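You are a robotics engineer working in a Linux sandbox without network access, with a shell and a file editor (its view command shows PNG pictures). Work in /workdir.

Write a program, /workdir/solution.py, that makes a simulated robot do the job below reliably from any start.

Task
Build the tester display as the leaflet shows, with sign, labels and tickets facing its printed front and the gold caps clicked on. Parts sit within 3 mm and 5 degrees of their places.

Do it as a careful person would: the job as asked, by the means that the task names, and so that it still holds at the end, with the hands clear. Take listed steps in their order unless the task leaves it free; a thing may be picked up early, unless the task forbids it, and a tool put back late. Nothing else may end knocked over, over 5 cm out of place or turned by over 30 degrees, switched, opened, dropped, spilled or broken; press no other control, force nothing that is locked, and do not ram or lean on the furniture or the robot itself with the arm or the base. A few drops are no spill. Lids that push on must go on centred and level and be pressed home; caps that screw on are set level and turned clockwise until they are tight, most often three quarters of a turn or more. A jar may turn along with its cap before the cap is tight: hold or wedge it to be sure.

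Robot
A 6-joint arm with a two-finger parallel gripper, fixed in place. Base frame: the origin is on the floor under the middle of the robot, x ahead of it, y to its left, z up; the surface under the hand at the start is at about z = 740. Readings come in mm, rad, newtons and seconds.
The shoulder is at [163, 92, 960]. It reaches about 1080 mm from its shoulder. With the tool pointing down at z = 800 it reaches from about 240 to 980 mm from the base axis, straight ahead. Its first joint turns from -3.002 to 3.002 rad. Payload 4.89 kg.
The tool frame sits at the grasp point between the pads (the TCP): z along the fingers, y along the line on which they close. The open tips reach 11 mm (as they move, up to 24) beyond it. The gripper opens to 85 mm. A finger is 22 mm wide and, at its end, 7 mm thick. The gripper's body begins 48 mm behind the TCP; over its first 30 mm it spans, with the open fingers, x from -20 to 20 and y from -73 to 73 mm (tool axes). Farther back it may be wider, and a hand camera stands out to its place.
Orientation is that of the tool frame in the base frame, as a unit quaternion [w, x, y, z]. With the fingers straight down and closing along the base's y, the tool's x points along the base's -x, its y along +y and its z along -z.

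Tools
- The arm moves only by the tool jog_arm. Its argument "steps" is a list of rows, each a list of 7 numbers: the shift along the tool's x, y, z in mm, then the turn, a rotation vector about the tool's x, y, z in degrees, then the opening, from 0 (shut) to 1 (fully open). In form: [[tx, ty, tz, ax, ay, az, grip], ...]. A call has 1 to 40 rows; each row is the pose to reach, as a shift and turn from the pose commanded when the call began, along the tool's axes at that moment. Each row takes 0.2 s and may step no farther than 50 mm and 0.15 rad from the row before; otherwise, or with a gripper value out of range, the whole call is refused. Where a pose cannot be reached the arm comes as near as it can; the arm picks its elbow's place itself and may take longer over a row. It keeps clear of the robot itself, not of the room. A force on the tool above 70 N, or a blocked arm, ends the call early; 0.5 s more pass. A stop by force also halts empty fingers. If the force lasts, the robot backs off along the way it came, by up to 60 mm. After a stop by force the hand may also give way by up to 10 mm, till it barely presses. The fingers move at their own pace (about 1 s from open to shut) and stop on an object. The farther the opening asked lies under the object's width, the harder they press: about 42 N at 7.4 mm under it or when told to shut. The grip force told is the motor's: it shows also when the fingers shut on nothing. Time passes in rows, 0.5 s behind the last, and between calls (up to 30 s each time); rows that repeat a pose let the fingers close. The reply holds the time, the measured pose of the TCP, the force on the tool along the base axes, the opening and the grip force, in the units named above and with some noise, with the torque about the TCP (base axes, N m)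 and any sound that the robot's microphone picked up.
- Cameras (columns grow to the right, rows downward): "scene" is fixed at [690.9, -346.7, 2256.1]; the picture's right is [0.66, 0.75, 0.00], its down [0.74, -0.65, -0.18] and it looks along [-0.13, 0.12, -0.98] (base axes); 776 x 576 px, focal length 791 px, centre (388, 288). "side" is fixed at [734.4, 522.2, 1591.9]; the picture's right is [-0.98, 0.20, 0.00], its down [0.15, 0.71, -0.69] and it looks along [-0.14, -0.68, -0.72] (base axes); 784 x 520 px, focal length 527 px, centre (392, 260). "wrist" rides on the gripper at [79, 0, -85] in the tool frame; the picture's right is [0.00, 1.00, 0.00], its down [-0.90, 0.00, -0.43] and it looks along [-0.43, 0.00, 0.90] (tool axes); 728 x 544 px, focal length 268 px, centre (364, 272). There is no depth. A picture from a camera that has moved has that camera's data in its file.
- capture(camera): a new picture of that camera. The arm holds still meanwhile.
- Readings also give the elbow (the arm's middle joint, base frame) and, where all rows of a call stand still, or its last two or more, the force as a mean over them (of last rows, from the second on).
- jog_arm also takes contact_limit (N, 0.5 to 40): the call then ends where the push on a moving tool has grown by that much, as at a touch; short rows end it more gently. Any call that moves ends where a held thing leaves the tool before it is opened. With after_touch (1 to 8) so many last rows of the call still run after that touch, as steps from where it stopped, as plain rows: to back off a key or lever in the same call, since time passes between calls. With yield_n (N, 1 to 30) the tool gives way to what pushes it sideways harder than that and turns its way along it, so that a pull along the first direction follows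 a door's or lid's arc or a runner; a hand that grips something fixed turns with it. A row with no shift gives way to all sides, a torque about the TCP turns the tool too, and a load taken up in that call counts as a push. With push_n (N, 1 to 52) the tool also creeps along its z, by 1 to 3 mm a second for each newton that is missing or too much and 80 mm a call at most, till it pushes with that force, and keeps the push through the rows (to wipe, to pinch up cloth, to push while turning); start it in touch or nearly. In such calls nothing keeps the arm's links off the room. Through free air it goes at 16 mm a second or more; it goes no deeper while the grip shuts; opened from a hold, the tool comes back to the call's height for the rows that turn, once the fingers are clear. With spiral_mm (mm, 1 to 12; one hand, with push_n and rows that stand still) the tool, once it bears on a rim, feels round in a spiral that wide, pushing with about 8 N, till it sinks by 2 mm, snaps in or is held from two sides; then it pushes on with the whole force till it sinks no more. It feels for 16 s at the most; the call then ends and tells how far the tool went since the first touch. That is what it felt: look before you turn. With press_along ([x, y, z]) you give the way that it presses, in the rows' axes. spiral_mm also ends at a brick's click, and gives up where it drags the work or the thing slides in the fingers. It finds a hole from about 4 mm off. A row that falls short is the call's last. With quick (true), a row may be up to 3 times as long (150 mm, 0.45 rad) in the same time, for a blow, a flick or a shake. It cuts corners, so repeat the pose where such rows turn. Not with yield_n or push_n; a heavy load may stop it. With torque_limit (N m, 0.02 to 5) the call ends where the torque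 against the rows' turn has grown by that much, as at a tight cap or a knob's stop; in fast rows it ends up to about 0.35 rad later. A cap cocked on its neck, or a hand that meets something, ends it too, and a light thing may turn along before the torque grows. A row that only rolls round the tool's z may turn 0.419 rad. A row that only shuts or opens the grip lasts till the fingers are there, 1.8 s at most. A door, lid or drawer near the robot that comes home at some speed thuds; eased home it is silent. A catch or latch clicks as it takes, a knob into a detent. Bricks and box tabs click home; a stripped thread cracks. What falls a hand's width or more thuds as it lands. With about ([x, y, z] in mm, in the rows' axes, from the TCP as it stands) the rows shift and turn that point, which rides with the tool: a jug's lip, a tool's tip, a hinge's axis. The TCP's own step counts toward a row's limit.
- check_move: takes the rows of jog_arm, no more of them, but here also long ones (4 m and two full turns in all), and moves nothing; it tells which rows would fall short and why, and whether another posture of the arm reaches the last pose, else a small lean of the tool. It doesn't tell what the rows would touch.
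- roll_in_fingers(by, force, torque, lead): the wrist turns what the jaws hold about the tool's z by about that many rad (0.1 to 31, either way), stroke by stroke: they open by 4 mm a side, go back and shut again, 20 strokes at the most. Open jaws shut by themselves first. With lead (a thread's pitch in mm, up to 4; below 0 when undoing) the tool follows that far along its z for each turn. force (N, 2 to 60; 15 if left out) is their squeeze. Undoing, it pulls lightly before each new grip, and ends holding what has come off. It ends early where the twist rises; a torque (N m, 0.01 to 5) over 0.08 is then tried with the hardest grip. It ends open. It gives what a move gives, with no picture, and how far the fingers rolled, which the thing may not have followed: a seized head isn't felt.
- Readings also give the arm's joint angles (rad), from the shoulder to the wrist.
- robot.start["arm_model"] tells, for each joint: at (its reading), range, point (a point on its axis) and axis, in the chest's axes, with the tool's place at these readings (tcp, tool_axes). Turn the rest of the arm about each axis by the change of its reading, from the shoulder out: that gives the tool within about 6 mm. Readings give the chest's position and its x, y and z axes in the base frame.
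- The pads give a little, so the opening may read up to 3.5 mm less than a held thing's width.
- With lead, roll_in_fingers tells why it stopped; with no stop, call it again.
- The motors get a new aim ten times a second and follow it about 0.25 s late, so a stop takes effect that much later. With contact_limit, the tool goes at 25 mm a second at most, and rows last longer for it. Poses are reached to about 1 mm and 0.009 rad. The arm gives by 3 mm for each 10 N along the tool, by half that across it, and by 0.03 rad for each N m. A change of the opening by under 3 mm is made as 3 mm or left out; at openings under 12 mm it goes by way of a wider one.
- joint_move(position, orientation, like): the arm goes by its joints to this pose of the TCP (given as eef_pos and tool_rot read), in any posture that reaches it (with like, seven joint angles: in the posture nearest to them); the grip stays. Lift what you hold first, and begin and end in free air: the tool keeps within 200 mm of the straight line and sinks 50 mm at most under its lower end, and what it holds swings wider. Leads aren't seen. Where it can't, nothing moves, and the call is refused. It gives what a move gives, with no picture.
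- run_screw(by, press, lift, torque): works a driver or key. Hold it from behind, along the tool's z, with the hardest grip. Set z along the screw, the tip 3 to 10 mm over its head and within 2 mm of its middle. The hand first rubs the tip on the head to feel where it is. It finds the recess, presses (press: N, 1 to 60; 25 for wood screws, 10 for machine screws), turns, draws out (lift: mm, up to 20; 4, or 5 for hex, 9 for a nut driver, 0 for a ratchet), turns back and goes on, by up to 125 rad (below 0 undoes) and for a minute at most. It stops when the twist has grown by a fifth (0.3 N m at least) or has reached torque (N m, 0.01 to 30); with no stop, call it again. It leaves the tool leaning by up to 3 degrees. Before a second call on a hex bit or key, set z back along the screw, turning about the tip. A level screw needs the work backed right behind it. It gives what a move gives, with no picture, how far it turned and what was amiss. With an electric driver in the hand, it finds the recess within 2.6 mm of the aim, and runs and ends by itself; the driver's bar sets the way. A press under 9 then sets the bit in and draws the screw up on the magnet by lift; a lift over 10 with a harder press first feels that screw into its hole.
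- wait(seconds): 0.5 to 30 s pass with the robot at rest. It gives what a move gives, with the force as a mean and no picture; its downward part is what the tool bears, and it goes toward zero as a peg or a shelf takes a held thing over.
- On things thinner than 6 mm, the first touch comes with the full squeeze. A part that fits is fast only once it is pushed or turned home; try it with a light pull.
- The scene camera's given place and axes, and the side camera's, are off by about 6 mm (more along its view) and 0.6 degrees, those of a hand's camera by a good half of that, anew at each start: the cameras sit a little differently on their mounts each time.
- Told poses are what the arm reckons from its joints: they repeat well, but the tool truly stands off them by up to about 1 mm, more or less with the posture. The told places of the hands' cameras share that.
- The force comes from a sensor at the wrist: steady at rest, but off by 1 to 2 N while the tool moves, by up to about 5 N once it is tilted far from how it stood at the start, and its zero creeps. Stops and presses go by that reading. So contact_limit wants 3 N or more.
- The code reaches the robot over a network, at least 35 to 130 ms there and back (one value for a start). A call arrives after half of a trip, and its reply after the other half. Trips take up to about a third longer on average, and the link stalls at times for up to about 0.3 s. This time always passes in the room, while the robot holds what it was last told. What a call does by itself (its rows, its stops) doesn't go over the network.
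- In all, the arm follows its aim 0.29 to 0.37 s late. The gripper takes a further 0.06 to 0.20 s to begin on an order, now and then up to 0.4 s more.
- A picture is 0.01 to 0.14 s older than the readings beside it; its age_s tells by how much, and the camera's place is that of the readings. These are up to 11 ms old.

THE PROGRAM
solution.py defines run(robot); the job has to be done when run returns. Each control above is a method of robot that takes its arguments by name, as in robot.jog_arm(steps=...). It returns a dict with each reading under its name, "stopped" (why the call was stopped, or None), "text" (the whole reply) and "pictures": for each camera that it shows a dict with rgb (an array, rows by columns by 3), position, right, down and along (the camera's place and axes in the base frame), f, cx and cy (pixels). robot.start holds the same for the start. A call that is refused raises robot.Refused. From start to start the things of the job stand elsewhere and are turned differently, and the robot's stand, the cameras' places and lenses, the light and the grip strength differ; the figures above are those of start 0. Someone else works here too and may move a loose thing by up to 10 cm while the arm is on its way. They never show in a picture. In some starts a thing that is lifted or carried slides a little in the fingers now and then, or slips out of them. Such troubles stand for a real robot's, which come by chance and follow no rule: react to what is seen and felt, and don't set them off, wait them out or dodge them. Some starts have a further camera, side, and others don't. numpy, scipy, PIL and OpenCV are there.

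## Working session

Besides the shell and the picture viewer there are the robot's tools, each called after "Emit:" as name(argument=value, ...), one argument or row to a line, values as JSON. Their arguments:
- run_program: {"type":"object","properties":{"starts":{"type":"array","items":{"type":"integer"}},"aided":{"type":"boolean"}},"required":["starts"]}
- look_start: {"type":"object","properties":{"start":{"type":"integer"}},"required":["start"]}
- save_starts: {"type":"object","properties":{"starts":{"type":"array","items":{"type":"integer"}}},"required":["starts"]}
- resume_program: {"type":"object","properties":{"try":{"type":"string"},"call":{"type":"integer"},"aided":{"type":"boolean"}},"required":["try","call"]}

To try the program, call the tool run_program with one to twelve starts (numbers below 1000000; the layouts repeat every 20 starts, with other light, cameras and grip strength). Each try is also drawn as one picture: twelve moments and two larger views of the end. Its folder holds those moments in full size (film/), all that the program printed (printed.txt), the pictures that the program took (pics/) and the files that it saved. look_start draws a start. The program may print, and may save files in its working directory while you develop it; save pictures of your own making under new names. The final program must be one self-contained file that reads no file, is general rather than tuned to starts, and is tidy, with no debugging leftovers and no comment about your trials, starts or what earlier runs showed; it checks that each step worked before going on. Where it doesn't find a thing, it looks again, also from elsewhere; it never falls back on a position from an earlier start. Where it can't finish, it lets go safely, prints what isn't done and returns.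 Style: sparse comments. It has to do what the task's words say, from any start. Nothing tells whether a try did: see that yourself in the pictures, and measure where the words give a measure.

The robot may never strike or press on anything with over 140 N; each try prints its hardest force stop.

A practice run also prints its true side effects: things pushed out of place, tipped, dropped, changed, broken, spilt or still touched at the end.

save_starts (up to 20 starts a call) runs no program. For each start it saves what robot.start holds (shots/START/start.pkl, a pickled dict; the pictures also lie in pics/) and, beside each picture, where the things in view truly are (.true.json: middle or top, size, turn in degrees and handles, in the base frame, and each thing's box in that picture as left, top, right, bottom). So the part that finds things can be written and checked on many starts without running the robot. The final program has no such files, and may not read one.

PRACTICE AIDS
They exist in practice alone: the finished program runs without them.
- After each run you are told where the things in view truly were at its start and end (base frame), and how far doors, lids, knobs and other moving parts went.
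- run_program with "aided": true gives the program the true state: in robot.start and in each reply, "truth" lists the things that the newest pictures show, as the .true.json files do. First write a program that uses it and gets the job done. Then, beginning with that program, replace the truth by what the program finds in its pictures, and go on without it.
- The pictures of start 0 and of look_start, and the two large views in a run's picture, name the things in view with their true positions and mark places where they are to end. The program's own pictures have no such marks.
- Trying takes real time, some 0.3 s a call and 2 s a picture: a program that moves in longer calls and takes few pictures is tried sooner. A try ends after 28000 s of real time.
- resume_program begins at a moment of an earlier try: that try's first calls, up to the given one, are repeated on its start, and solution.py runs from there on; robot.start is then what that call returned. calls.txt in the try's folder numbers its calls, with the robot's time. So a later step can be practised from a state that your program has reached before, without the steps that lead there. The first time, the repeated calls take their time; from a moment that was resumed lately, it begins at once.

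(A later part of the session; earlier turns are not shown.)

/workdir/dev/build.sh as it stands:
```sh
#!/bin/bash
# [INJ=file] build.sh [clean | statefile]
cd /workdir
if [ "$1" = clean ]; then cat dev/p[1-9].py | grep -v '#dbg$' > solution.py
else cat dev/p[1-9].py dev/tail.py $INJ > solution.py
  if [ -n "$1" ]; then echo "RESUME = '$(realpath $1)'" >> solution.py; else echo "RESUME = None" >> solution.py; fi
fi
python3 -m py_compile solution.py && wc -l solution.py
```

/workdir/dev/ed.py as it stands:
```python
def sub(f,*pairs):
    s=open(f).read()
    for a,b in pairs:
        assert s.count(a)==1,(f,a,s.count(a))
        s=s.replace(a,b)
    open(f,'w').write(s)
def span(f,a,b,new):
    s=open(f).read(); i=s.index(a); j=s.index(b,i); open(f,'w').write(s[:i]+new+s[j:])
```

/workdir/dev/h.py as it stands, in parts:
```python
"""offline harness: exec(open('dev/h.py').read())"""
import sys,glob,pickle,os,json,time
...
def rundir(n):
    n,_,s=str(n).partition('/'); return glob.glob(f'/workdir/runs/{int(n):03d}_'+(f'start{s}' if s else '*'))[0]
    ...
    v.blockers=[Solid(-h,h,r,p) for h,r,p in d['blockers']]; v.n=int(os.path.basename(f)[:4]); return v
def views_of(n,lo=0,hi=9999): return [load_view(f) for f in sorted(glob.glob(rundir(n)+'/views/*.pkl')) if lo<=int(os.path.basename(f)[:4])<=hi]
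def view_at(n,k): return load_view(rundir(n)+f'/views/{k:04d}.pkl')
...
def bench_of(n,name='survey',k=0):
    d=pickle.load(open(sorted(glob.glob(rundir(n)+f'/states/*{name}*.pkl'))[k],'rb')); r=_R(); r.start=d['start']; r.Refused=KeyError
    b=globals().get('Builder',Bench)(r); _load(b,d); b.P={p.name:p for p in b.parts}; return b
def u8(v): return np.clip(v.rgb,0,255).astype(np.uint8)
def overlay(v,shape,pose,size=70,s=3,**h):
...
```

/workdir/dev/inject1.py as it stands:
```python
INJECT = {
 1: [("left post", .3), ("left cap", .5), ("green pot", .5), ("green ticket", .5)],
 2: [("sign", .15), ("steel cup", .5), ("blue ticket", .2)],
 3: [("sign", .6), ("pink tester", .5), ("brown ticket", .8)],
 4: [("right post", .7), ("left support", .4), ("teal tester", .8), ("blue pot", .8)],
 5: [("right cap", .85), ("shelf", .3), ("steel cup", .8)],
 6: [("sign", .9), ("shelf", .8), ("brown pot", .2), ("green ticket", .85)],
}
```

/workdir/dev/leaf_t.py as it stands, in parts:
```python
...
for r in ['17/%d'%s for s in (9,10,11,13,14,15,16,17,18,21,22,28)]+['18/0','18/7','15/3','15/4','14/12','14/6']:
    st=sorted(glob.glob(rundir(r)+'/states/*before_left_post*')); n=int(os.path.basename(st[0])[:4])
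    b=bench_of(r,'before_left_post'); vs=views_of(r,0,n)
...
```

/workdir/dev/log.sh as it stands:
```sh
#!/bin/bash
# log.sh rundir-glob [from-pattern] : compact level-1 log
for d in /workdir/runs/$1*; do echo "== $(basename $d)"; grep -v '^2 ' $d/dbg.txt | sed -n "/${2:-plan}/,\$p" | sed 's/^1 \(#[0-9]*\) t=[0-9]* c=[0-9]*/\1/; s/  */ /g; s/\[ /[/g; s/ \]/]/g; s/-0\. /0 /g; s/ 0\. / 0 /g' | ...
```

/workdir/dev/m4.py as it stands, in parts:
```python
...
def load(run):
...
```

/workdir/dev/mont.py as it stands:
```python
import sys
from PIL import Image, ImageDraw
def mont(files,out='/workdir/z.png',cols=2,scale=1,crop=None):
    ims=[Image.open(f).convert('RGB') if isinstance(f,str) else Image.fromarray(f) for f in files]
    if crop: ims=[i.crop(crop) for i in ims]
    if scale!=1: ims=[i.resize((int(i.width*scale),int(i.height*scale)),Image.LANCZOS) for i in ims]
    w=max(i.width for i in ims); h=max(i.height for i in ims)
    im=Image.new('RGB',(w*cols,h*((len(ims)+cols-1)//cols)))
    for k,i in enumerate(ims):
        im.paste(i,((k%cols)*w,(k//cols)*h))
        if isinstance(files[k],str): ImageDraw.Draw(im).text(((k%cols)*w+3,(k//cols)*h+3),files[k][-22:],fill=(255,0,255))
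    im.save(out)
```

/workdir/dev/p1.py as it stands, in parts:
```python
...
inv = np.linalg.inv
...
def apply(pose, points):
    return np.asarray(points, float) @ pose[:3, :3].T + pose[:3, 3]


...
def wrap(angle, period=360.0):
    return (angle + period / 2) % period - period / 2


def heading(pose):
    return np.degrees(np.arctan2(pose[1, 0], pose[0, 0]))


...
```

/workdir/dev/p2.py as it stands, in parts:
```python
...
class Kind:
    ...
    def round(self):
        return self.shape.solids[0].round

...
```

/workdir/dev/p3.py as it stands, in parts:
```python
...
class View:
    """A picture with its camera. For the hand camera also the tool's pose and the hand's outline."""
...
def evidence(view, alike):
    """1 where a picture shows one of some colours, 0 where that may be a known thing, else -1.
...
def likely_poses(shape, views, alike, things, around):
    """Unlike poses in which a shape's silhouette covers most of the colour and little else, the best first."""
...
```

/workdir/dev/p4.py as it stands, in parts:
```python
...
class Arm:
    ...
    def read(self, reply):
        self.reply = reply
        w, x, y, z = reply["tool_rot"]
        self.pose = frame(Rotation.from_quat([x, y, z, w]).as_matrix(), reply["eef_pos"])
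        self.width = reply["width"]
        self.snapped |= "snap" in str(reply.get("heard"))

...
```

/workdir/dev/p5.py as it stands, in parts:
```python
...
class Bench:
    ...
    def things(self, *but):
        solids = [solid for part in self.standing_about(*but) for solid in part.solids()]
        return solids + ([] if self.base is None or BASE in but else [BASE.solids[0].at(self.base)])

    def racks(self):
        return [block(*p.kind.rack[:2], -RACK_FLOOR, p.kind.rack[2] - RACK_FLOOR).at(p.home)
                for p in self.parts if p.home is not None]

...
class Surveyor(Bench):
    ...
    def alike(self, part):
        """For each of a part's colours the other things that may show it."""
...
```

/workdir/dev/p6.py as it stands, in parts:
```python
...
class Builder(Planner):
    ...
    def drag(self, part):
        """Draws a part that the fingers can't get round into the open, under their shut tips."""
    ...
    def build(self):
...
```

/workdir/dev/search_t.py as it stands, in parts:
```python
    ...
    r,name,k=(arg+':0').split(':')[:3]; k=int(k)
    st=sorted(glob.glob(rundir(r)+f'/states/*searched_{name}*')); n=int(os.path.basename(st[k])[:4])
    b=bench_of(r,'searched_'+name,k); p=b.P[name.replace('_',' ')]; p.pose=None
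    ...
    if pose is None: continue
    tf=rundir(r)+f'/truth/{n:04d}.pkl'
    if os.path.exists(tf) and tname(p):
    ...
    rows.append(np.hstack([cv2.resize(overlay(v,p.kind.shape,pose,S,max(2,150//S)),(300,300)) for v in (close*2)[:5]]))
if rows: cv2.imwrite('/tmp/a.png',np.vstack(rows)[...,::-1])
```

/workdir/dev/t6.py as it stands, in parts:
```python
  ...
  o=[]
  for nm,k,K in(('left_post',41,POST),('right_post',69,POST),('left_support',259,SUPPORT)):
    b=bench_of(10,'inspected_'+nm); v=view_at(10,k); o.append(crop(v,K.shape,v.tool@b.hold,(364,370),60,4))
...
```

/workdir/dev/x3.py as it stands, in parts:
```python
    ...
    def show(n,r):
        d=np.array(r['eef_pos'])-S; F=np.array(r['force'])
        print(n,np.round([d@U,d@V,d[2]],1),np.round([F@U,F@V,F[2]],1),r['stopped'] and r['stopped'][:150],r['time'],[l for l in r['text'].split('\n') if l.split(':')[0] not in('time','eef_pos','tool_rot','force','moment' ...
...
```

```bash
cd /workdir
W=190 dev/log.sh 019_start3 "plan sign" | grep -v "located\|plate" | head -60
```

```text
== 019_start3
#78 plan sign width 3 slants 2.77 0.00 yaw 89.98 goal 0 [-7. 137. 157. 0 0 -0.] 1.21
#83 hover [0.88 0.15 -0.26 0 0. -0.01] 0.88
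#87 gripped 2.90 [-0.30 -0.40 0.40] [0.15 -0.07 0.28 -0.22 -0.24 -0.05]
#90 INJECTED sign [-306.04 131.05 118.52 177. -0.06 -0.38]
#90 TROUBLE a move stopped (injected drop)
#107 blobs [[1.22 [-198. 109. 52.]] [0.42 [-468. -153. 65.]] [0.07 [-44. -168. 26.]] [0.04 [61. -164. 14.]]]
#117 searched sign [-223.19 126.36 16.55] 95.17 0.57
#128 searched sign [-563.11 -117.71 -17.07] 105.20 0.32
#139 searched sign [-56.41 17.76 71.59] 55.95 0.22
#140 no plan sign 1
#140 plan sign width 58 slants 22.48 25.00 yaw 0.00 goal None [-75. 6. 27. -69. -69. 69.] 19.08
#144 hover [5.46 -0.5 8.73 0.03 -0.53 -0.05] 0.40
#144 TROUBLE the sign isn't where it was
#160 blobs [[1.32 [-206. 116. 52.]] [0.44 [-467. -133. 67.]] [0.01 [300. -135. 88.]] [0.01 [254. -145. 123.]]]
#170 searched sign [-231.41 127.46 22.07] 90.65 0.56
#181 searched sign [-567.62 -119.03 -24.74] 109.02 0.34
#191 plan sign width 3 slants 45.74 0.00 yaw -90.00 goal 0 [-6. 52. 26. 0 0 -0.] 19.14
#194 hover [-0.3 0.03 -0.73 0.02 0.41 0.] 0.49
#198 gripped 8.80 [3.20 2.20 5.80] [-0.37 -1.71 -1.89 0.49 0.09 -0.03]
#202 sign stands 0.78 [0.00 -0.40 1.20] [0.13 -0.06 0.01]
#202 plan sign width 3 slants 0.00 0.00 yaw 269.98 goal None [-6. 137. 157. 0 0 -0.] 1.00
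#206 regripped [-0.01 -0.65 0 -0.12 0 0.03] 0.53 2.90
#209 in hand [0 -0.12 2.23 0.24 -0.02 -0.13] [0.52 0.56 0.52 0.47 0.50 0.46 0.29] 2.90
#214 sign entry False 61.77 [-0.50 -0.30 0.10] 0.03
#215 sign entry False 61.37 [-0.10 -0.10 0.10] -0.06
#216 sign entry False 51.43 [0.30 0.20 0.00] -0.14
#217 sign entry False 46.33 [-0.20 -0.20 0.20] -0.04
#218 sign down -9.27 [-0.90 -0.80 0.50]
#227 UNSEEN sign 0.23
#243 blobs [[0.88 [-27. 240. 66.]] [0.45 [139. -177. 38.]] [0.32 [-468. -162. 65.]] [0.08 [-197. -169. 20.]]]
#253 searched sign [-74.43 280.07 -17.32] 125.99 0.07
#273 searched sign [-548.93 -130.16 -13.63] 95.83 0.31
#274 TROUBLE the sign isn't to be found
#290 again green ticket 0.00
#290 again blue ticket 0.00
#290 again brown ticket 0.00
#290 blobs [[1.03 [-30. 202. 64.]] [0.43 [-378. 173. 59.]] [0.01 [-5. 83. 128.]] [0.00 [417. 285. 48.]]]
#300 searched sign [-30.89 275.19 14.] 118.64 0.11
#311 searched sign [-330.99 239.98 3.88] 71.54 0.26
#322 searched sign [-39.97 301.38 15.65] 130.11 0.20
#322 blobs [[0.25 [-365. 198. -3.]] [0.25 [-22. 144. 100.]] [0.03 [7. 135. 118.]] [0.01 [-42. 185. -7.]]]
#333 searched green ticket [-353.5 204.02 -9.14] 162.98 0.14
#355 blobs [[0.22 [-498. -3. 74.]]]
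#366 blobs []
#367 TROUBLE the sign isn't to be found
#383 blobs [[0.44 [-364. 156. 52.]] [0.32 [-469. -154. 64.]] [0.11 [-290. 114. 54.]] [0.06 [-270. 83. 104.]]]
#393 searched sign [-396.1 212.32 -13.46] 78.79 0.33
#404 searched sign [-570.43 -120.41 -27.44] 114.66 0.34
#415 searched sign [-393.15 208.79 -18.36] 149.08 0.24
#416 TROUBLE the sign isn't to be found
#432 blobs [[0.43 [-376. 162. 59.]] [0.33 [-468. -133. 68.]] [0.01 [418. 285. 51.]] [0.00 [262. -145. 123.]]]
#442 searched sign [-473.69 239.25 6.72] 68.10 0.28
#453 searched sign [-554.08 -154.25 -16.96] 22.30 0.30
#463 GAVE UP the sign can't be put in its place
#464 plan left cap width 24.80 slants 0.00 0.00 yaw 0.00 goal 0 [-114. 137. 218. 0 0 -0.] 0.00
#467 hover [0.07 -0.77 -0.16 0 0 0.] 0.83
#471 gripped 24.80 [0.10 -0.10 0.80] [-0.21 0.43 -0.9 -0.02 0.26 0.09]
#474 in hand [0.69 0.24 0.17 0.02 -0.07 -0.] [0.83 0.73 0.77 0.41 -0.10 -0.12 0.67] 24.80
#481 descent [0.00 0.00] 1.74 [0.20 0.10 1.20] None
```

```bash
cd /workdir && cat > dev/show.py <<'E'
"""show.py run/start n n n ... [name=part] : montage of saved views (nearest at or before n), with the truth of a part"""
exec(open('dev/h.py').read())
r=sys.argv[1]; A=[a for a in sys.argv[2:] if a.isdigit()]; names=[a for a in sys.argv[2:] if not a.isdigit()]
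N=sorted(int(os.path.basename(f)[:4]) for f in glob.glob(rundir(r)+'/views/*.pkl')); ims=[]
b=bench_of(r,'before_left_post'); W=int(os.environ.get('W',480)); C=int(os.environ.get('C',3))
for a in A:
    n=max(k for k in N if k<=int(a)); v=view_at(r,n); im=cv2.resize(u8(v),(W,W*3//4),interpolation=cv2.INTER_AREA)
    cv2.putText(im,str(n),(5,20),0,0.7,(255,0,0),2); ims.append(im)
    f=rundir(r)+f'/truth/{n:04d}.pkl'
    for t in pickle.load(open(f,'rb')) if os.path.exists(f) else []:
        if any(x in t['name'] for x in names): print(n,t['name'],'mat',apply(inv(b.mat),t['centre']).round(1),'yaw',round(wrap(t['yaw']-heading(b.mat))),'tilt',t['tilt'],'tcp',apply(inv(b.mat),v.tool[:3,3]).round())
ims+=[ims[0]*0]*(-len(ims)%C)
cv2.imwrite('/tmp/a.png',np.vstack([np.hstack(ims[i:i+C]) for i in range(0,len(ims),C)])[...,::-1])
E
python3 dev/show.py 19/3 111 115 144 194 206 209 sign
```

```text
111 header sign mat [-218.8  125.9   22.7] yaw -7 tilt 90 tcp [-199.   52.  219.]
115 header sign mat [-218.8  125.9   22.7] yaw -7 tilt 90 tcp [-142.  109.  259.]
144 header sign mat [-218.8  125.9   22.7] yaw -7 tilt 90 tcp [-321.  128.   61.]
194 header sign mat [-218.8  125.9   22.7] yaw -7 tilt 90 tcp [-239.   69.   53.]
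206 header sign mat [-15.8  51.8  69.7] yaw -180 tilt 180 tcp [ -6.  51. 105.]
209 header sign mat [-15.8  75.8 290.7] yaw -180 tilt 180 tcp [ -5.  76. 326.]
```

View /tmp/a.png

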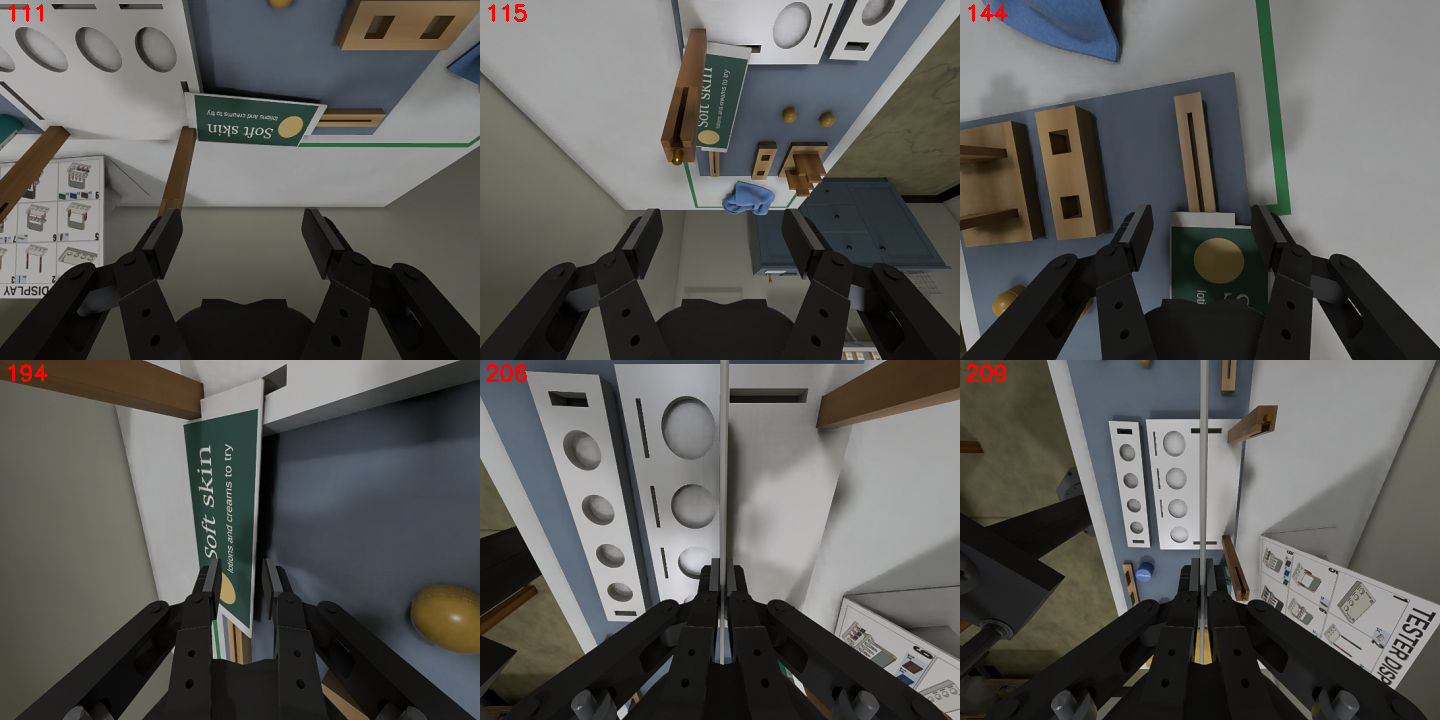

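```bash
cd /workdir && L(){ W=${4:-150} dev/log.sh 019_start$1 "$2" | grep -v "located\|plate\|neighbour\|marks" | head -$3; }; L 1 "plan sign" 22; L 2 "INJECTED sign" 12; L 6 "INJECTED sign" 34
```

```text
== 019_start1
#115 plan sign width 3 slants 2.62 0.00 yaw 89.74 goal 0 [-6. 138. 157. 0 0 -0.] 1.19
#120 hover [1.04 0.8 0.1 0 0 -0.1] 0.91
#127 gripped 2.80 [-1.80 2.20 -0.40] [0.17 0.5 0.5 -0.41 0.11 -0.19]
#129 TROUBLE a move stopped (stopped in row 5: the held thing left the tool; the commanded pose is now the measured one)
#146 again steel cup 0.69
#146 blobs [[1.11 [-302. 150. 52.]] [0.50 [-468. -133. 69.]] [0.01 [-380. 70. 113.]] [0.00 [228. -135. 88.]]]
#156 searched sign [-289.92 178.68 -2.72] 94.39 0.31
#167 searched sign [-555.38 -127.88 -2.89] 117.70 0.27
#178 searched sign [-270.11 194.17 -28.3] 102.25 0.33
#179 TROUBLE the sign isn't to be found
#195 blobs [[1.21 [-287. 137. 52.]] [0.47 [-469. -165. 60.]] [0.39 [41. -175. 33.]] [0.02 [-392. -177. 37.]]]
#205 searched sign [-302.12 184.19 2.85] 107.24 0.33
#216 searched sign [-565.66 -124.73 -21.75] 74.04 0.24
#228 TROUBLE the sign isn't to be found
#244 again steel cup 0.67
#244 blobs [[1.07 [-306. 156. 50.]] [0.00 [344. 270. 51.]] [0.00 [398. -115. 28.]] [0.00 [-515. 90. 78.]]]
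#254 searched sign [-288.93 179.82 3.61] 82.62 0.29
#273 TROUBLE the sign isn't to be found
#289 blobs [[1.17 [-289. 142. 53.]] [0.48 [-470. -154. 64.]] [0.21 [188. -167. 24.]] [0.07 [-67. -168. 27.]]]
#299 searched sign [-302.35 178.33 0.91] 109.09 0.47
#310 searched sign [-561.86 -116.85 0.3] 76.74 0.35
== 019_start2
#93 INJECTED sign [-304.94 131.03 118.18 177.15 -0.02 -0.48]
#93 TROUBLE a move stopped (injected drop)
#110 again left cap 0.25
#110 blobs [[1.29 [-280. 136. 54.]] [0.48 [-468. -147. 68.]] [0.47 [-133. -169. 29.]] [0.16 [285. -168. 29.]]]
#120 searched sign [-304.86 173.52 4.42] 108.84 0.42
#131 searched sign [-553.49 -118.37 -22.01] 109.81 0.37
#143 no plan sign 1
#143 plan sign width 58 slants 19.33 5.00 yaw -0.00 goal None [63. 6. 28. -69. 69. -69.] 25.37
#146 hover [4.8 0.28 -0.66 -0.02 -1.64 -0.56] 0.31
#146 TROUBLE the sign isn't where it was
#148 TROUBLE there is no free way for the hand
== 019_start6
#88 INJECTED sign [-276.03 133.97 116.47 -1.08 -144.94 3.61]
#88 TROUBLE a move stopped (injected drop)
#105 blobs [[1.33 [12. 85. 62.]] [0.43 [-367. 160. 51.]] [0.33 [-474. -168. 52.]] [0.18 [-6. -167. 32.]]]
#115 searched sign [-3.01 117.29 27.41] 90.14 0.84
#116 no plan sign 1
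#116 no plan sign 11
#116 drag [-22.5 38.97 0.]
#137 blobs [[1.29 [3. 57. 64.]] [0.43 [-377. 163. 49.]] [0.06 [-222. -164. 53.]] [0.06 [250. -170. 93.]]]
#147 searched sign [-12.19 80.33 18.92] 93.41 0.66
#148 no plan sign 1
#148 plan sign width 58 slants 41.59 35.00 yaw -90.00 goal None [-6. 46. 27. 90. 0 -0.] 28.49
#151 hover [-4.01 0.71 5.01 0.42 3.68 -0.22] 0.49
#151 TROUBLE the sign isn't where it was
#167 blobs [[1.19 [5. 45. 63.]] [0.45 [-356. 153. 51.]] [0.34 [-466. -166. 50.]] [0.07 [-302. -170. 27.]]]
#177 searched sign [-25.9 79.12 21.1] 81.85 0.73
#178 no plan sign 1
#178 no plan sign 11
#178 TROUBLE the hand can't get at the sign
#194 again sign 0.67
#194 again blue ticket 0.00
#194 blobs [[0.22 [-484. -19. 80.]] [0.01 [305. 250. 28.]]]
#214 no plan sign 1
#214 no plan sign 11
#214 TROUBLE the hand can't get at the sign
#230 blobs [[1.18 [3. 51. 63.]] [0.45 [-366. 159. 51.]] [0.32 [-474. -166. 54.]] [0.28 [14. -167. 34.]]]
#240 searched sign [-13.29 75.92 16.73] 91.86 0.68
#241 no plan sign 1
#241 plan sign width 58 slants 42.28 35.00 yaw 90.00 goal None [-6. 46. 28. 90. 0 -0.] 28.69
#245 hover [4.33 -0.62 -0.32 -0.06 -0.44 0.01] 0.68
#245 no plan sign 1
#245 plan sign width 58 slants 42.28 35.00 yaw -90.00 goal None [-6. 46. 28. 90. 0 -0.] 30.97
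#248 hover [-6.81 1.16 5.76 0.45 3.5 -0.11] 0.52
#248 no plan sign 1
```

```bash
cd /workdir && L(){ W=${4:-140} dev/log.sh 019_start$1 "$2" | grep -v "located\|plate\|neighbour\|marks\|blobs\|again" | head -$3; }; L 5 "plan right cap" 52; L 4 "INJECTED left support" 8
```

```text
== 019_start5
#141 plan right cap width 24.80 slants 0.00 0.00 yaw -80.00 goal 0 [102. 137. 218. 0 0 0.] 0.96
#144 hover [-4.47 -1.56 0 0 0 -0.] 0.10
#144 TROUBLE the right cap isn't where it was
#161 plan right cap width 24.80 slants 0.00 0.00 yaw -80.00 goal 0 [102. 137. 218. 0 0 -0.] 0.96
#164 hover [0.02 -0.04 0 0. 0 -0.] 0.86
#174 gripped 24.80 [0.00 0.20 0.10] [0.38 0.07 -0.51 -0.15 -0.21 -0.13]
#177 INJECTED right cap [-258.09 34.01 62.65 -15.88 179.1 0.26]
#177 TROUBLE a move stopped (injected drop)
#200 searched right cap [157.08 86.18 11.99] 88.64 0.80
#201 no plan right cap 60
#201 drag [-34.47 -28.93 0.]
#230 searched right cap [161.79 39.55 12.03] 91.68 0.70
#231 no plan right cap 60
#231 drag [-34.47 -28.93 0.]
#260 searched right cap [171.13 35.06 11.89] 118.25 0.42
#293 searched green ticket [-342.13 204.32 -9.98] 146.54 0.23
#340 searched brown ticket [362.56 253.52 8.18] 90.52 0.38
#341 plan right cap width 24.80 slants 0.00 0.00 yaw 80.00 goal 0 [102. 137. 218. 0 0. -0.] 0.96
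#344 hover [-4.34 0.65 -0.08 0 0 0.] 0.44
#344 TROUBLE the right cap isn't where it was
#368 searched right cap [169.41 35.74 12.83] 82.21 0.40
#390 searched right cap [-283.58 125.55 10.04] 47.05 0.30
#391 plan right cap width 24.80 slants 0.00 0.00 yaw -80.00 goal 0 [102. 137. 218. 0 0 -0.] 0.96
#395 hover [0.22 0.2 -0.07 0 0 0.] 0.53
#399 gripped 26.40 [0.10 -0.10 0.10] [0.05 0.31 -0.09 0 0 -0.13]
#402 in hand [-0.08 0.24 0.03 0.02 0.01 -0.] [0.46 0.40 0.38 0.41 0.22 -0.12 0.32] 26.40
#406 descent [0.00 0.00] 9.75 [0.10 0.00 0.20] None
#409 descent [0.80 0.00] 9.10 [0.20 -0.20 0.00] None
#415 descent [0.40 0.69] 9.00 [0.20 0.10 0.10] None
#418 descent [-0.40 0.69] 9.10 [0.30 0.10 0.00] None
#421 descent [-0.80 0.00] 8.90 [0.00 0.00 0.20] None
#424 descent [-0.40 -0.69] 8.90 [-0.20 0.10 0.10] None
#430 descent [0.40 -0.69] 9.20 [0.10 0.50 0.00] None
#434 in hand [-0.01 0.06 0.08 0 0.01 -0.] [0.45 0.40 0.39 0.20 0.21 -0.12 0.30] 26.40
#434 host right post [-0.01 0.1 0.01 0.12 0.05 0.3] 0.83
#441 descent [0.00 0.00] 9.76 [0.50 0.10 0.10] None
#444 descent [0.80 0.00] 8.90 [-0.20 -0.10 -0.20] None
#450 descent [0.40 0.69] 9.30 [0.10 -0.10 0.00] None
#456 descent [-0.40 0.69] 8.80 [-0.20 -0.20 -0.10] None
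#459 descent [-0.80 0.00] 9.10 [0.30 0.00 -0.10] None
#465 descent [-0.40 -0.69] 8.90 [-0.20 0.10 0.20] None
#468 descent [0.40 -0.69] 8.70 [0.10 -0.10 0.00] None
#471 descent [1.60 0.00] 9.30 [-0.10 -0.20 0.10] None
#474 descent [1.29 0.94] 8.90 [0.00 -0.20 0.30] None
#480 descent [0.49 1.52] 8.90 [0.10 -0.10 0.20] None
#483 descent [-0.49 1.52] 9.00 [-0.10 0.10 0.30] None
#486 descent [-1.29 0.94] 9.10 [0.30 -0.30 0.30] None
#491 descent [-1.60 0.00] 9.00 [-0.20 -0.30 0.10] None
#494 descent [-1.29 -0.94] 9.00 [0.00 0.10 0.20] None
#500 descent [-0.49 -1.52] 9.10 [-0.10 0.10 0.00] None
#506 descent [0.49 -1.52] 8.80 [0.40 0.00 0.00] None
== 019_start4
#247 INJECTED left support [-401.03 -93. 116.08 -119.06 119.54 15.23]
#247 TROUBLE a move stopped (injected drop)
#274 searched left support [-263.59 37.34 29.69] 62.60 0.31
#285 searched left support [-264.08 35.06 31.04] 81.55 0.36
#294 searched left support [384.41 340.78 -12.57] 135.27 0.23
#295 TROUBLE the left support isn't to be found
#321 searched left support [-263.71 37.04 29.43] 64.57 0.31
```

```bash
cd /workdir && python3 dev/show.py 19/4 266 270 274 support | sort -u -k2 | head -4; cp /tmp/a.png /tmp/a1.png; python3 dev/show.py 19/1 148 152 156 sign | head -1; cp /tmp/a.png /tmp/a2.png;  python3 dev/show.py 19/5 196 260 395 ; python3 -c "
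import cv2,numpy as np
cv2.imwrite('/tmp/a.png',np.vstack([cv2.imread(f) for f in ('/tmp/a1.png','/tmp/a2.png','/tmp/a.png')]))"
```

```text
270 shelf support mat [-262.6   38.    28.9] yaw -4 tilt 90 tcp [-229.   37.  134.]
274 shelf support mat [-262.6   38.    28.9] yaw -4 tilt 90 tcp [-244.   -2.  152.]
266 shelf support mat [-262.6   38.    28.9] yaw -4 tilt 90 tcp [-250.  -17.  151.]
270 shelf support mat [-339.7  -90.    46.9] yaw 0 tilt 0 tcp [-229.   37.  134.]
148 header sign mat [-300.   174.     6.2] yaw 0 tilt 108 tcp [-271.   42.  219.]
```

View /tmp/a.png

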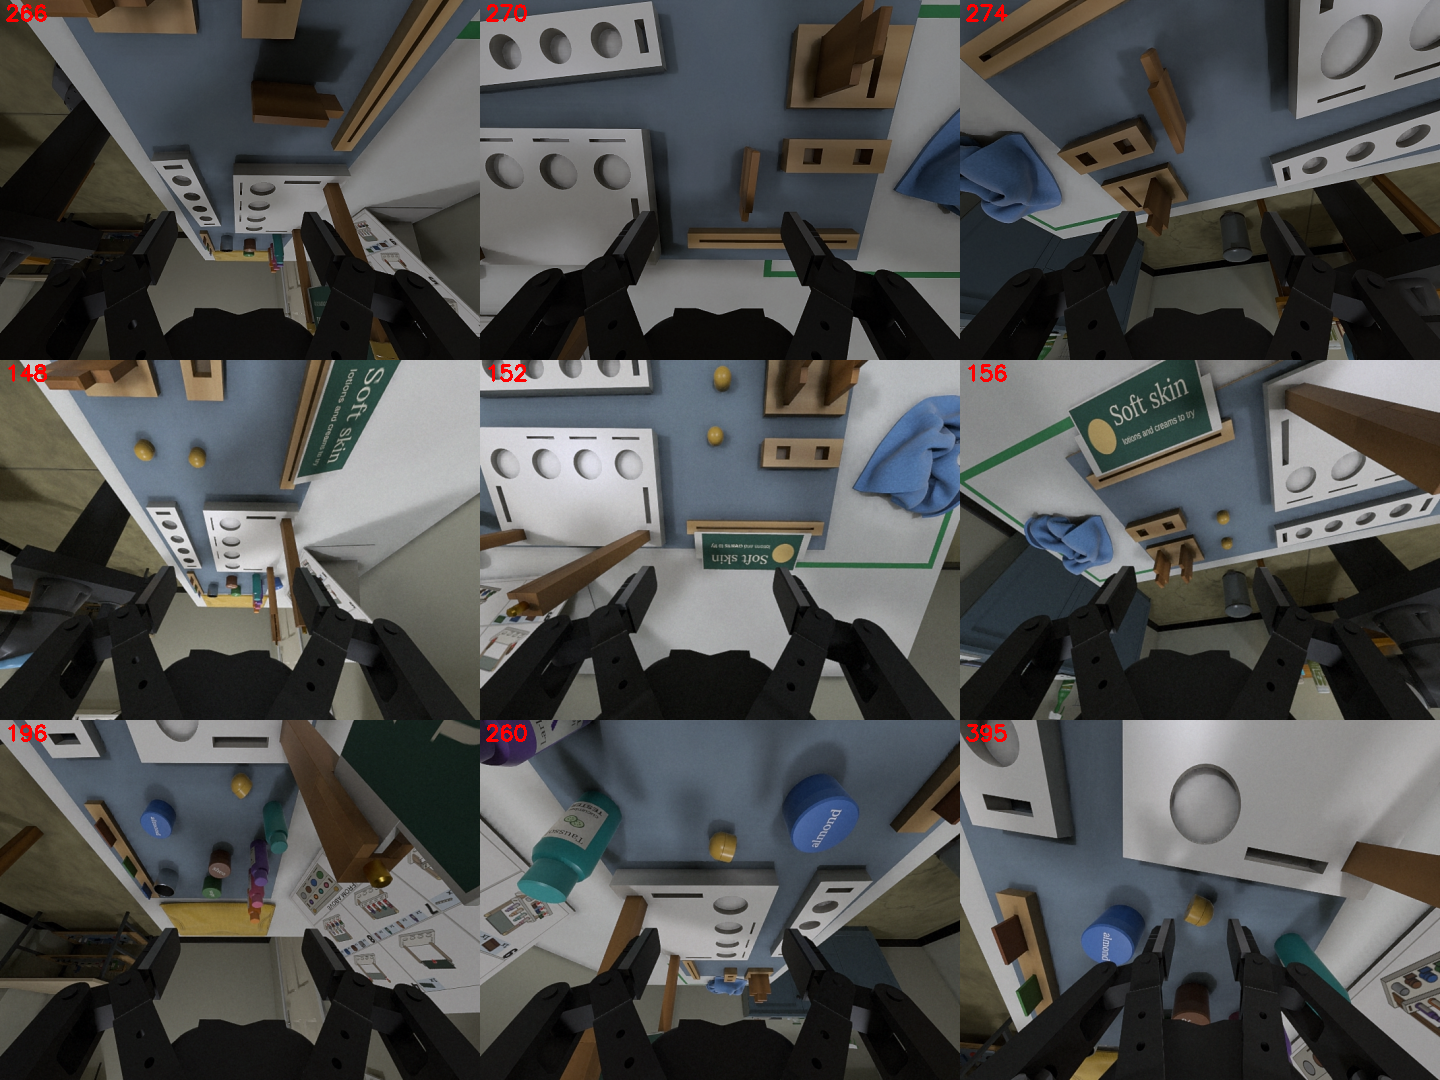

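```bash
cd /workdir && cat > /tmp/e.py <<'E'
exec(open('dev/h.py').read())
LEVEL=2
rows=[]
for r,name in (('19/4','left_support'),('19/1','sign'),('19/3','sign')):
    st=sorted(glob.glob(rundir(r)+f'/states/*searched_{name}*')); n=int(os.path.basename(st[0])[:4])
    b=bench_of(r,'searched_'+name,0); p=b.P[name.replace('_',' ')]; p.pose=None
    close=views_of(r,n-30,n)[-b.extra['close']:]; al=b.alike(p); mid=b.extra['middle']; about=b.things(p)+b.racks()
    P=likely_poses(p.kind.shape,close,al,about,mid)
    row=[]
    for v in close:
        e=evidence(v,al); w=View.__new__(View); w.__dict__.update(v.__dict__); w.rgb=v.rgb.copy(); w.rgb[e>0.5]=0.5*w.rgb[e>0.5]+(0,0,127); w.rgb[e==0]=0.7*w.rgb[e==0]+(0,76,0)
        row.append(cv2.resize(overlay(w,p.kind.shape,P[0],int(p.kind.shape.radius*1.2+30),2),(320,320)))
    rows.append(np.hstack((row*2)[:5]))
cv2.imwrite('/tmp/a.png',np.vstack(rows)[...,::-1])
E
python3 /tmp/e.py
```

```text
  likely 0.48 63.41 [ 885.81 -218.55  776.97]
  likely 0.48 54.95 [ 884.6  -216.75  774.87]
  likely 0.48 123.74 [ 889.12 -225.06  780.55]
  likely 0.47 67.67 [ 886.31 -219.06  780.5 ]
  likely 1.22 89.94 [ 950.5  -152.96  754.39]
  likely 1.20 88.24 [ 938.77 -161.66  748.22]
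  likely 1.19 84.41 [ 939.36 -163.48  746.67]
  likely 1.18 87.53 [ 943.23 -164.77  745.96]
  likely 1.23 98.65 [ 817.88 -210.02  755.28]
  likely 1.22 84.33 [ 823.09 -203.14  769.77]
  likely 1.22 92.33 [ 822.18 -202.41  766.5 ]
  likely 1.21 87.97 [ 822.3  -204.35  765.01]
```

View /tmp/a.png

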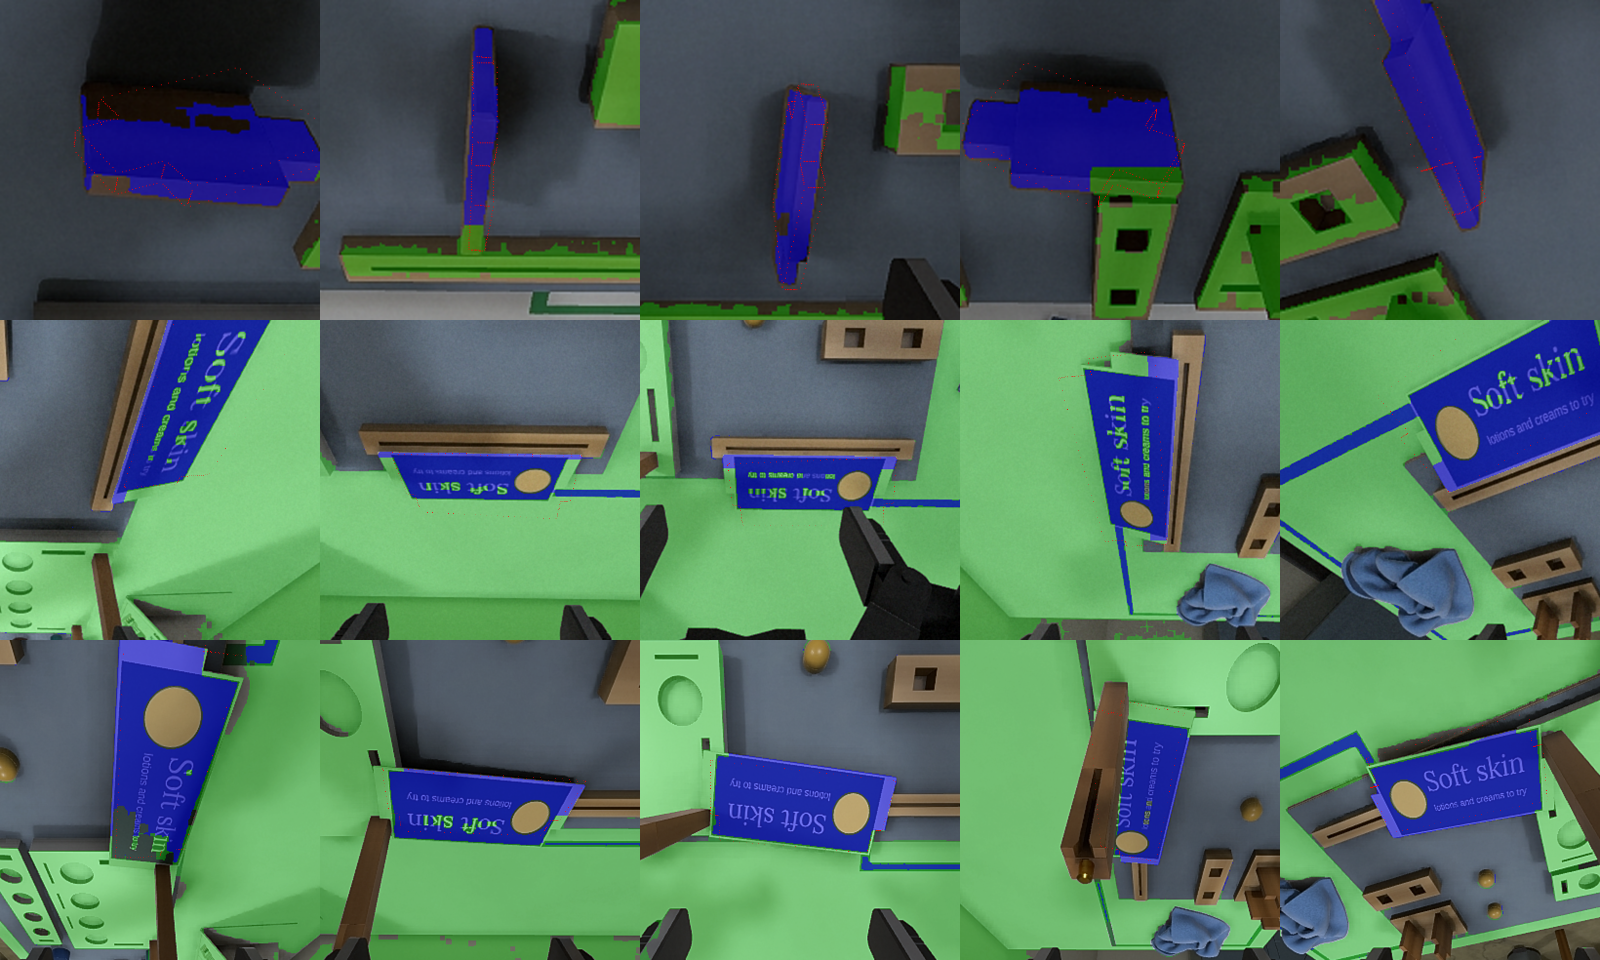

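```bash
cd /workdir
L(){ W=${4:-150} dev/log.sh 019_start$1 "$2" | grep -v "located\|plate\|neighbour\|marks\|blobs\|again" | head -$3; }; L 3 "INJECTED pink" 14; grep -n "fell short\|falls short" runs/019_start3/texts.txt | head -3 | cut -c1-300; grep -B3 "TROUBLE a move fell short" runs/019_start3/dbg.txt | cut -c1-200 | head -12; L 1 "INJECTED green ticket" 14; grep "searched steel\|INJECTED steel" runs/019_start5/dbg.txt | cut -c1-100 | head -12
```

```text
== 019_start3
#585 INJECTED pink tester [329.45 119.42 112.52 -178.71 20.79 0.33]
#585 TROUBLE a move stopped (injected drop)
#621 searched sign [-555.37 -159.78 -27.69] 14.86 0.24
#641 searched pink tester [248.34 85.73 14.88] 89.77 0.76
#642 no plan pink tester 60
#642 drag [22.5 38.97 0.]
#673 searched sign [-402.94 227.56 6.95] 117.28 0.21
#691 searched pink tester [247.38 84.71 15.28] 89.61 0.80
#702 searched green ticket [-351.63 203.09 -9.03] 153.38 0.14
#723 no plan pink tester 60
#723 drag [22.5 38.97 0.]
#755 searched sign [-415.23 200.83 7.14] 20.15 0.21
#766 searched sign [-571.1 -116.22 -10.56] 90.67 0.34
2 #951 t=2700 c=618   jog 6 {} [ 0.28  0.03 -1.2  -0.12 -0.13 -0.17] [-0.10 -0.30 -0.10] 85.10 0.00 None 
2 #952 t=2700 c=618  travel 0.12 85 20 [ 410.   -171.7   190.12] [18.00 18.00]
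2 #953 t=2704 c=618   jog 20 {} [-5.18  6.53  3.45  5.29 -0.01  9.06] [2.90 -0.30 1.20] 85.10 0.10 None 
1 #953 t=2704 c=618 TROUBLE a move fell short
--
2 #1392 t=4071 c=933  travel 0.12 85 65 [ 350.63 -153.03  213.9 ] [18.00 18.00]
2 #1393 t=4076 c=934   jog 36 {} [ -15.49  -14.22   10.27  -55.22   -2.49 -111.66] [2.40 -0.80 0.30] 85.10 0.10 None 
2 #1394 t=4076 c=934   jog 29 {} [ -3.57  45.27   7.87  47.21  -5.41 104.78] [2.40 -0.50 0.30] 85.10 0.10 None 
1 #1394 t=4076 c=934 TROUBLE a move fell short
--
2 #1396 t=4078 c=934   jog 1 {} [18.68  0.1  35.26  0.   -0.   -0.  ] [2.50 -0.70 -0.10] 85.10 0.10 None 
2 #1396 t=4078 c=934  travel 0.12 85 16 [330.    99.3  318.85] [18.00 18.00]
== 019_start1
#1751 INJECTED green ticket [299.07 -125.83 76.86 127.29 -127.03 -0.3]
#1751 TROUBLE a move stopped (injected drop)
#1778 searched left cap [-185.46 -96.18 8.7] 99.55 0.43
#1811 searched green ticket [66.83 -44.68 1.1] 90.23 0.94
#1812 no plan green ticket 1
#1812 no plan green ticket 62
#1812 drag [-34.47 28.93 0.]
#1843 searched left cap [-186.73 -95.05 10.9] 75.01 0.41
#1876 searched green ticket [66.98 -45.79 1.14] 90.38 0.91
#1877 no plan green ticket 1
#1877 no plan green ticket 62
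#1877 drag [-34.47 28.93 0.]
#1908 searched left cap [-186.7 -95.01 10.74] 71.50 0.48
1 #1359 t=3152 c=404 INJECTED steel cup [ 342.39  -72.58   82.15 -122.19  121.85   10.93]
1 #1419 t=3347 c=457 searched steel cup [-88.69 167.9   41.92] 145.51 0.22
1 #1430 t=3384 c=463 searched steel cup [-462.54 -106.26   -6.15] 93.03 0.12
1 #1491 t=3580 c=515 searched steel cup [ -74.39 -181.02   -6.38] 166.16 0.20
1 #1500 t=3612 c=519 searched steel cup [ 227.53 -161.98   21.84] 149.84 0.20
1 #1619 t=4000 c=593 searched steel cup [ 393.32 -177.73  -20.89] 168.56 0.25
1 #1701 t=4290 c=671 searched steel cup [ 94.93 -45.58  21.49] 72.10 0.30
1 #1723 t=4362 c=684 searched steel cup [-468.21   25.85  -10.54] 77.67 0.27
1 #1792 t=4596 c=739 searched steel cup [439.13 256.37   3.27] 163.93 0.22
1 #1803 t=4630 c=745 searched steel cup [ -53.   -179.15  -20.44] 151.05 0.31
1 #1841 t=4757 c=786 searched steel cup [-85.55 168.21  37.92] 147.26 0.21
1 #1850 t=4790 c=790 searched steel cup [ 105.6  -181.58  -21.85] 96.15 0.36
```

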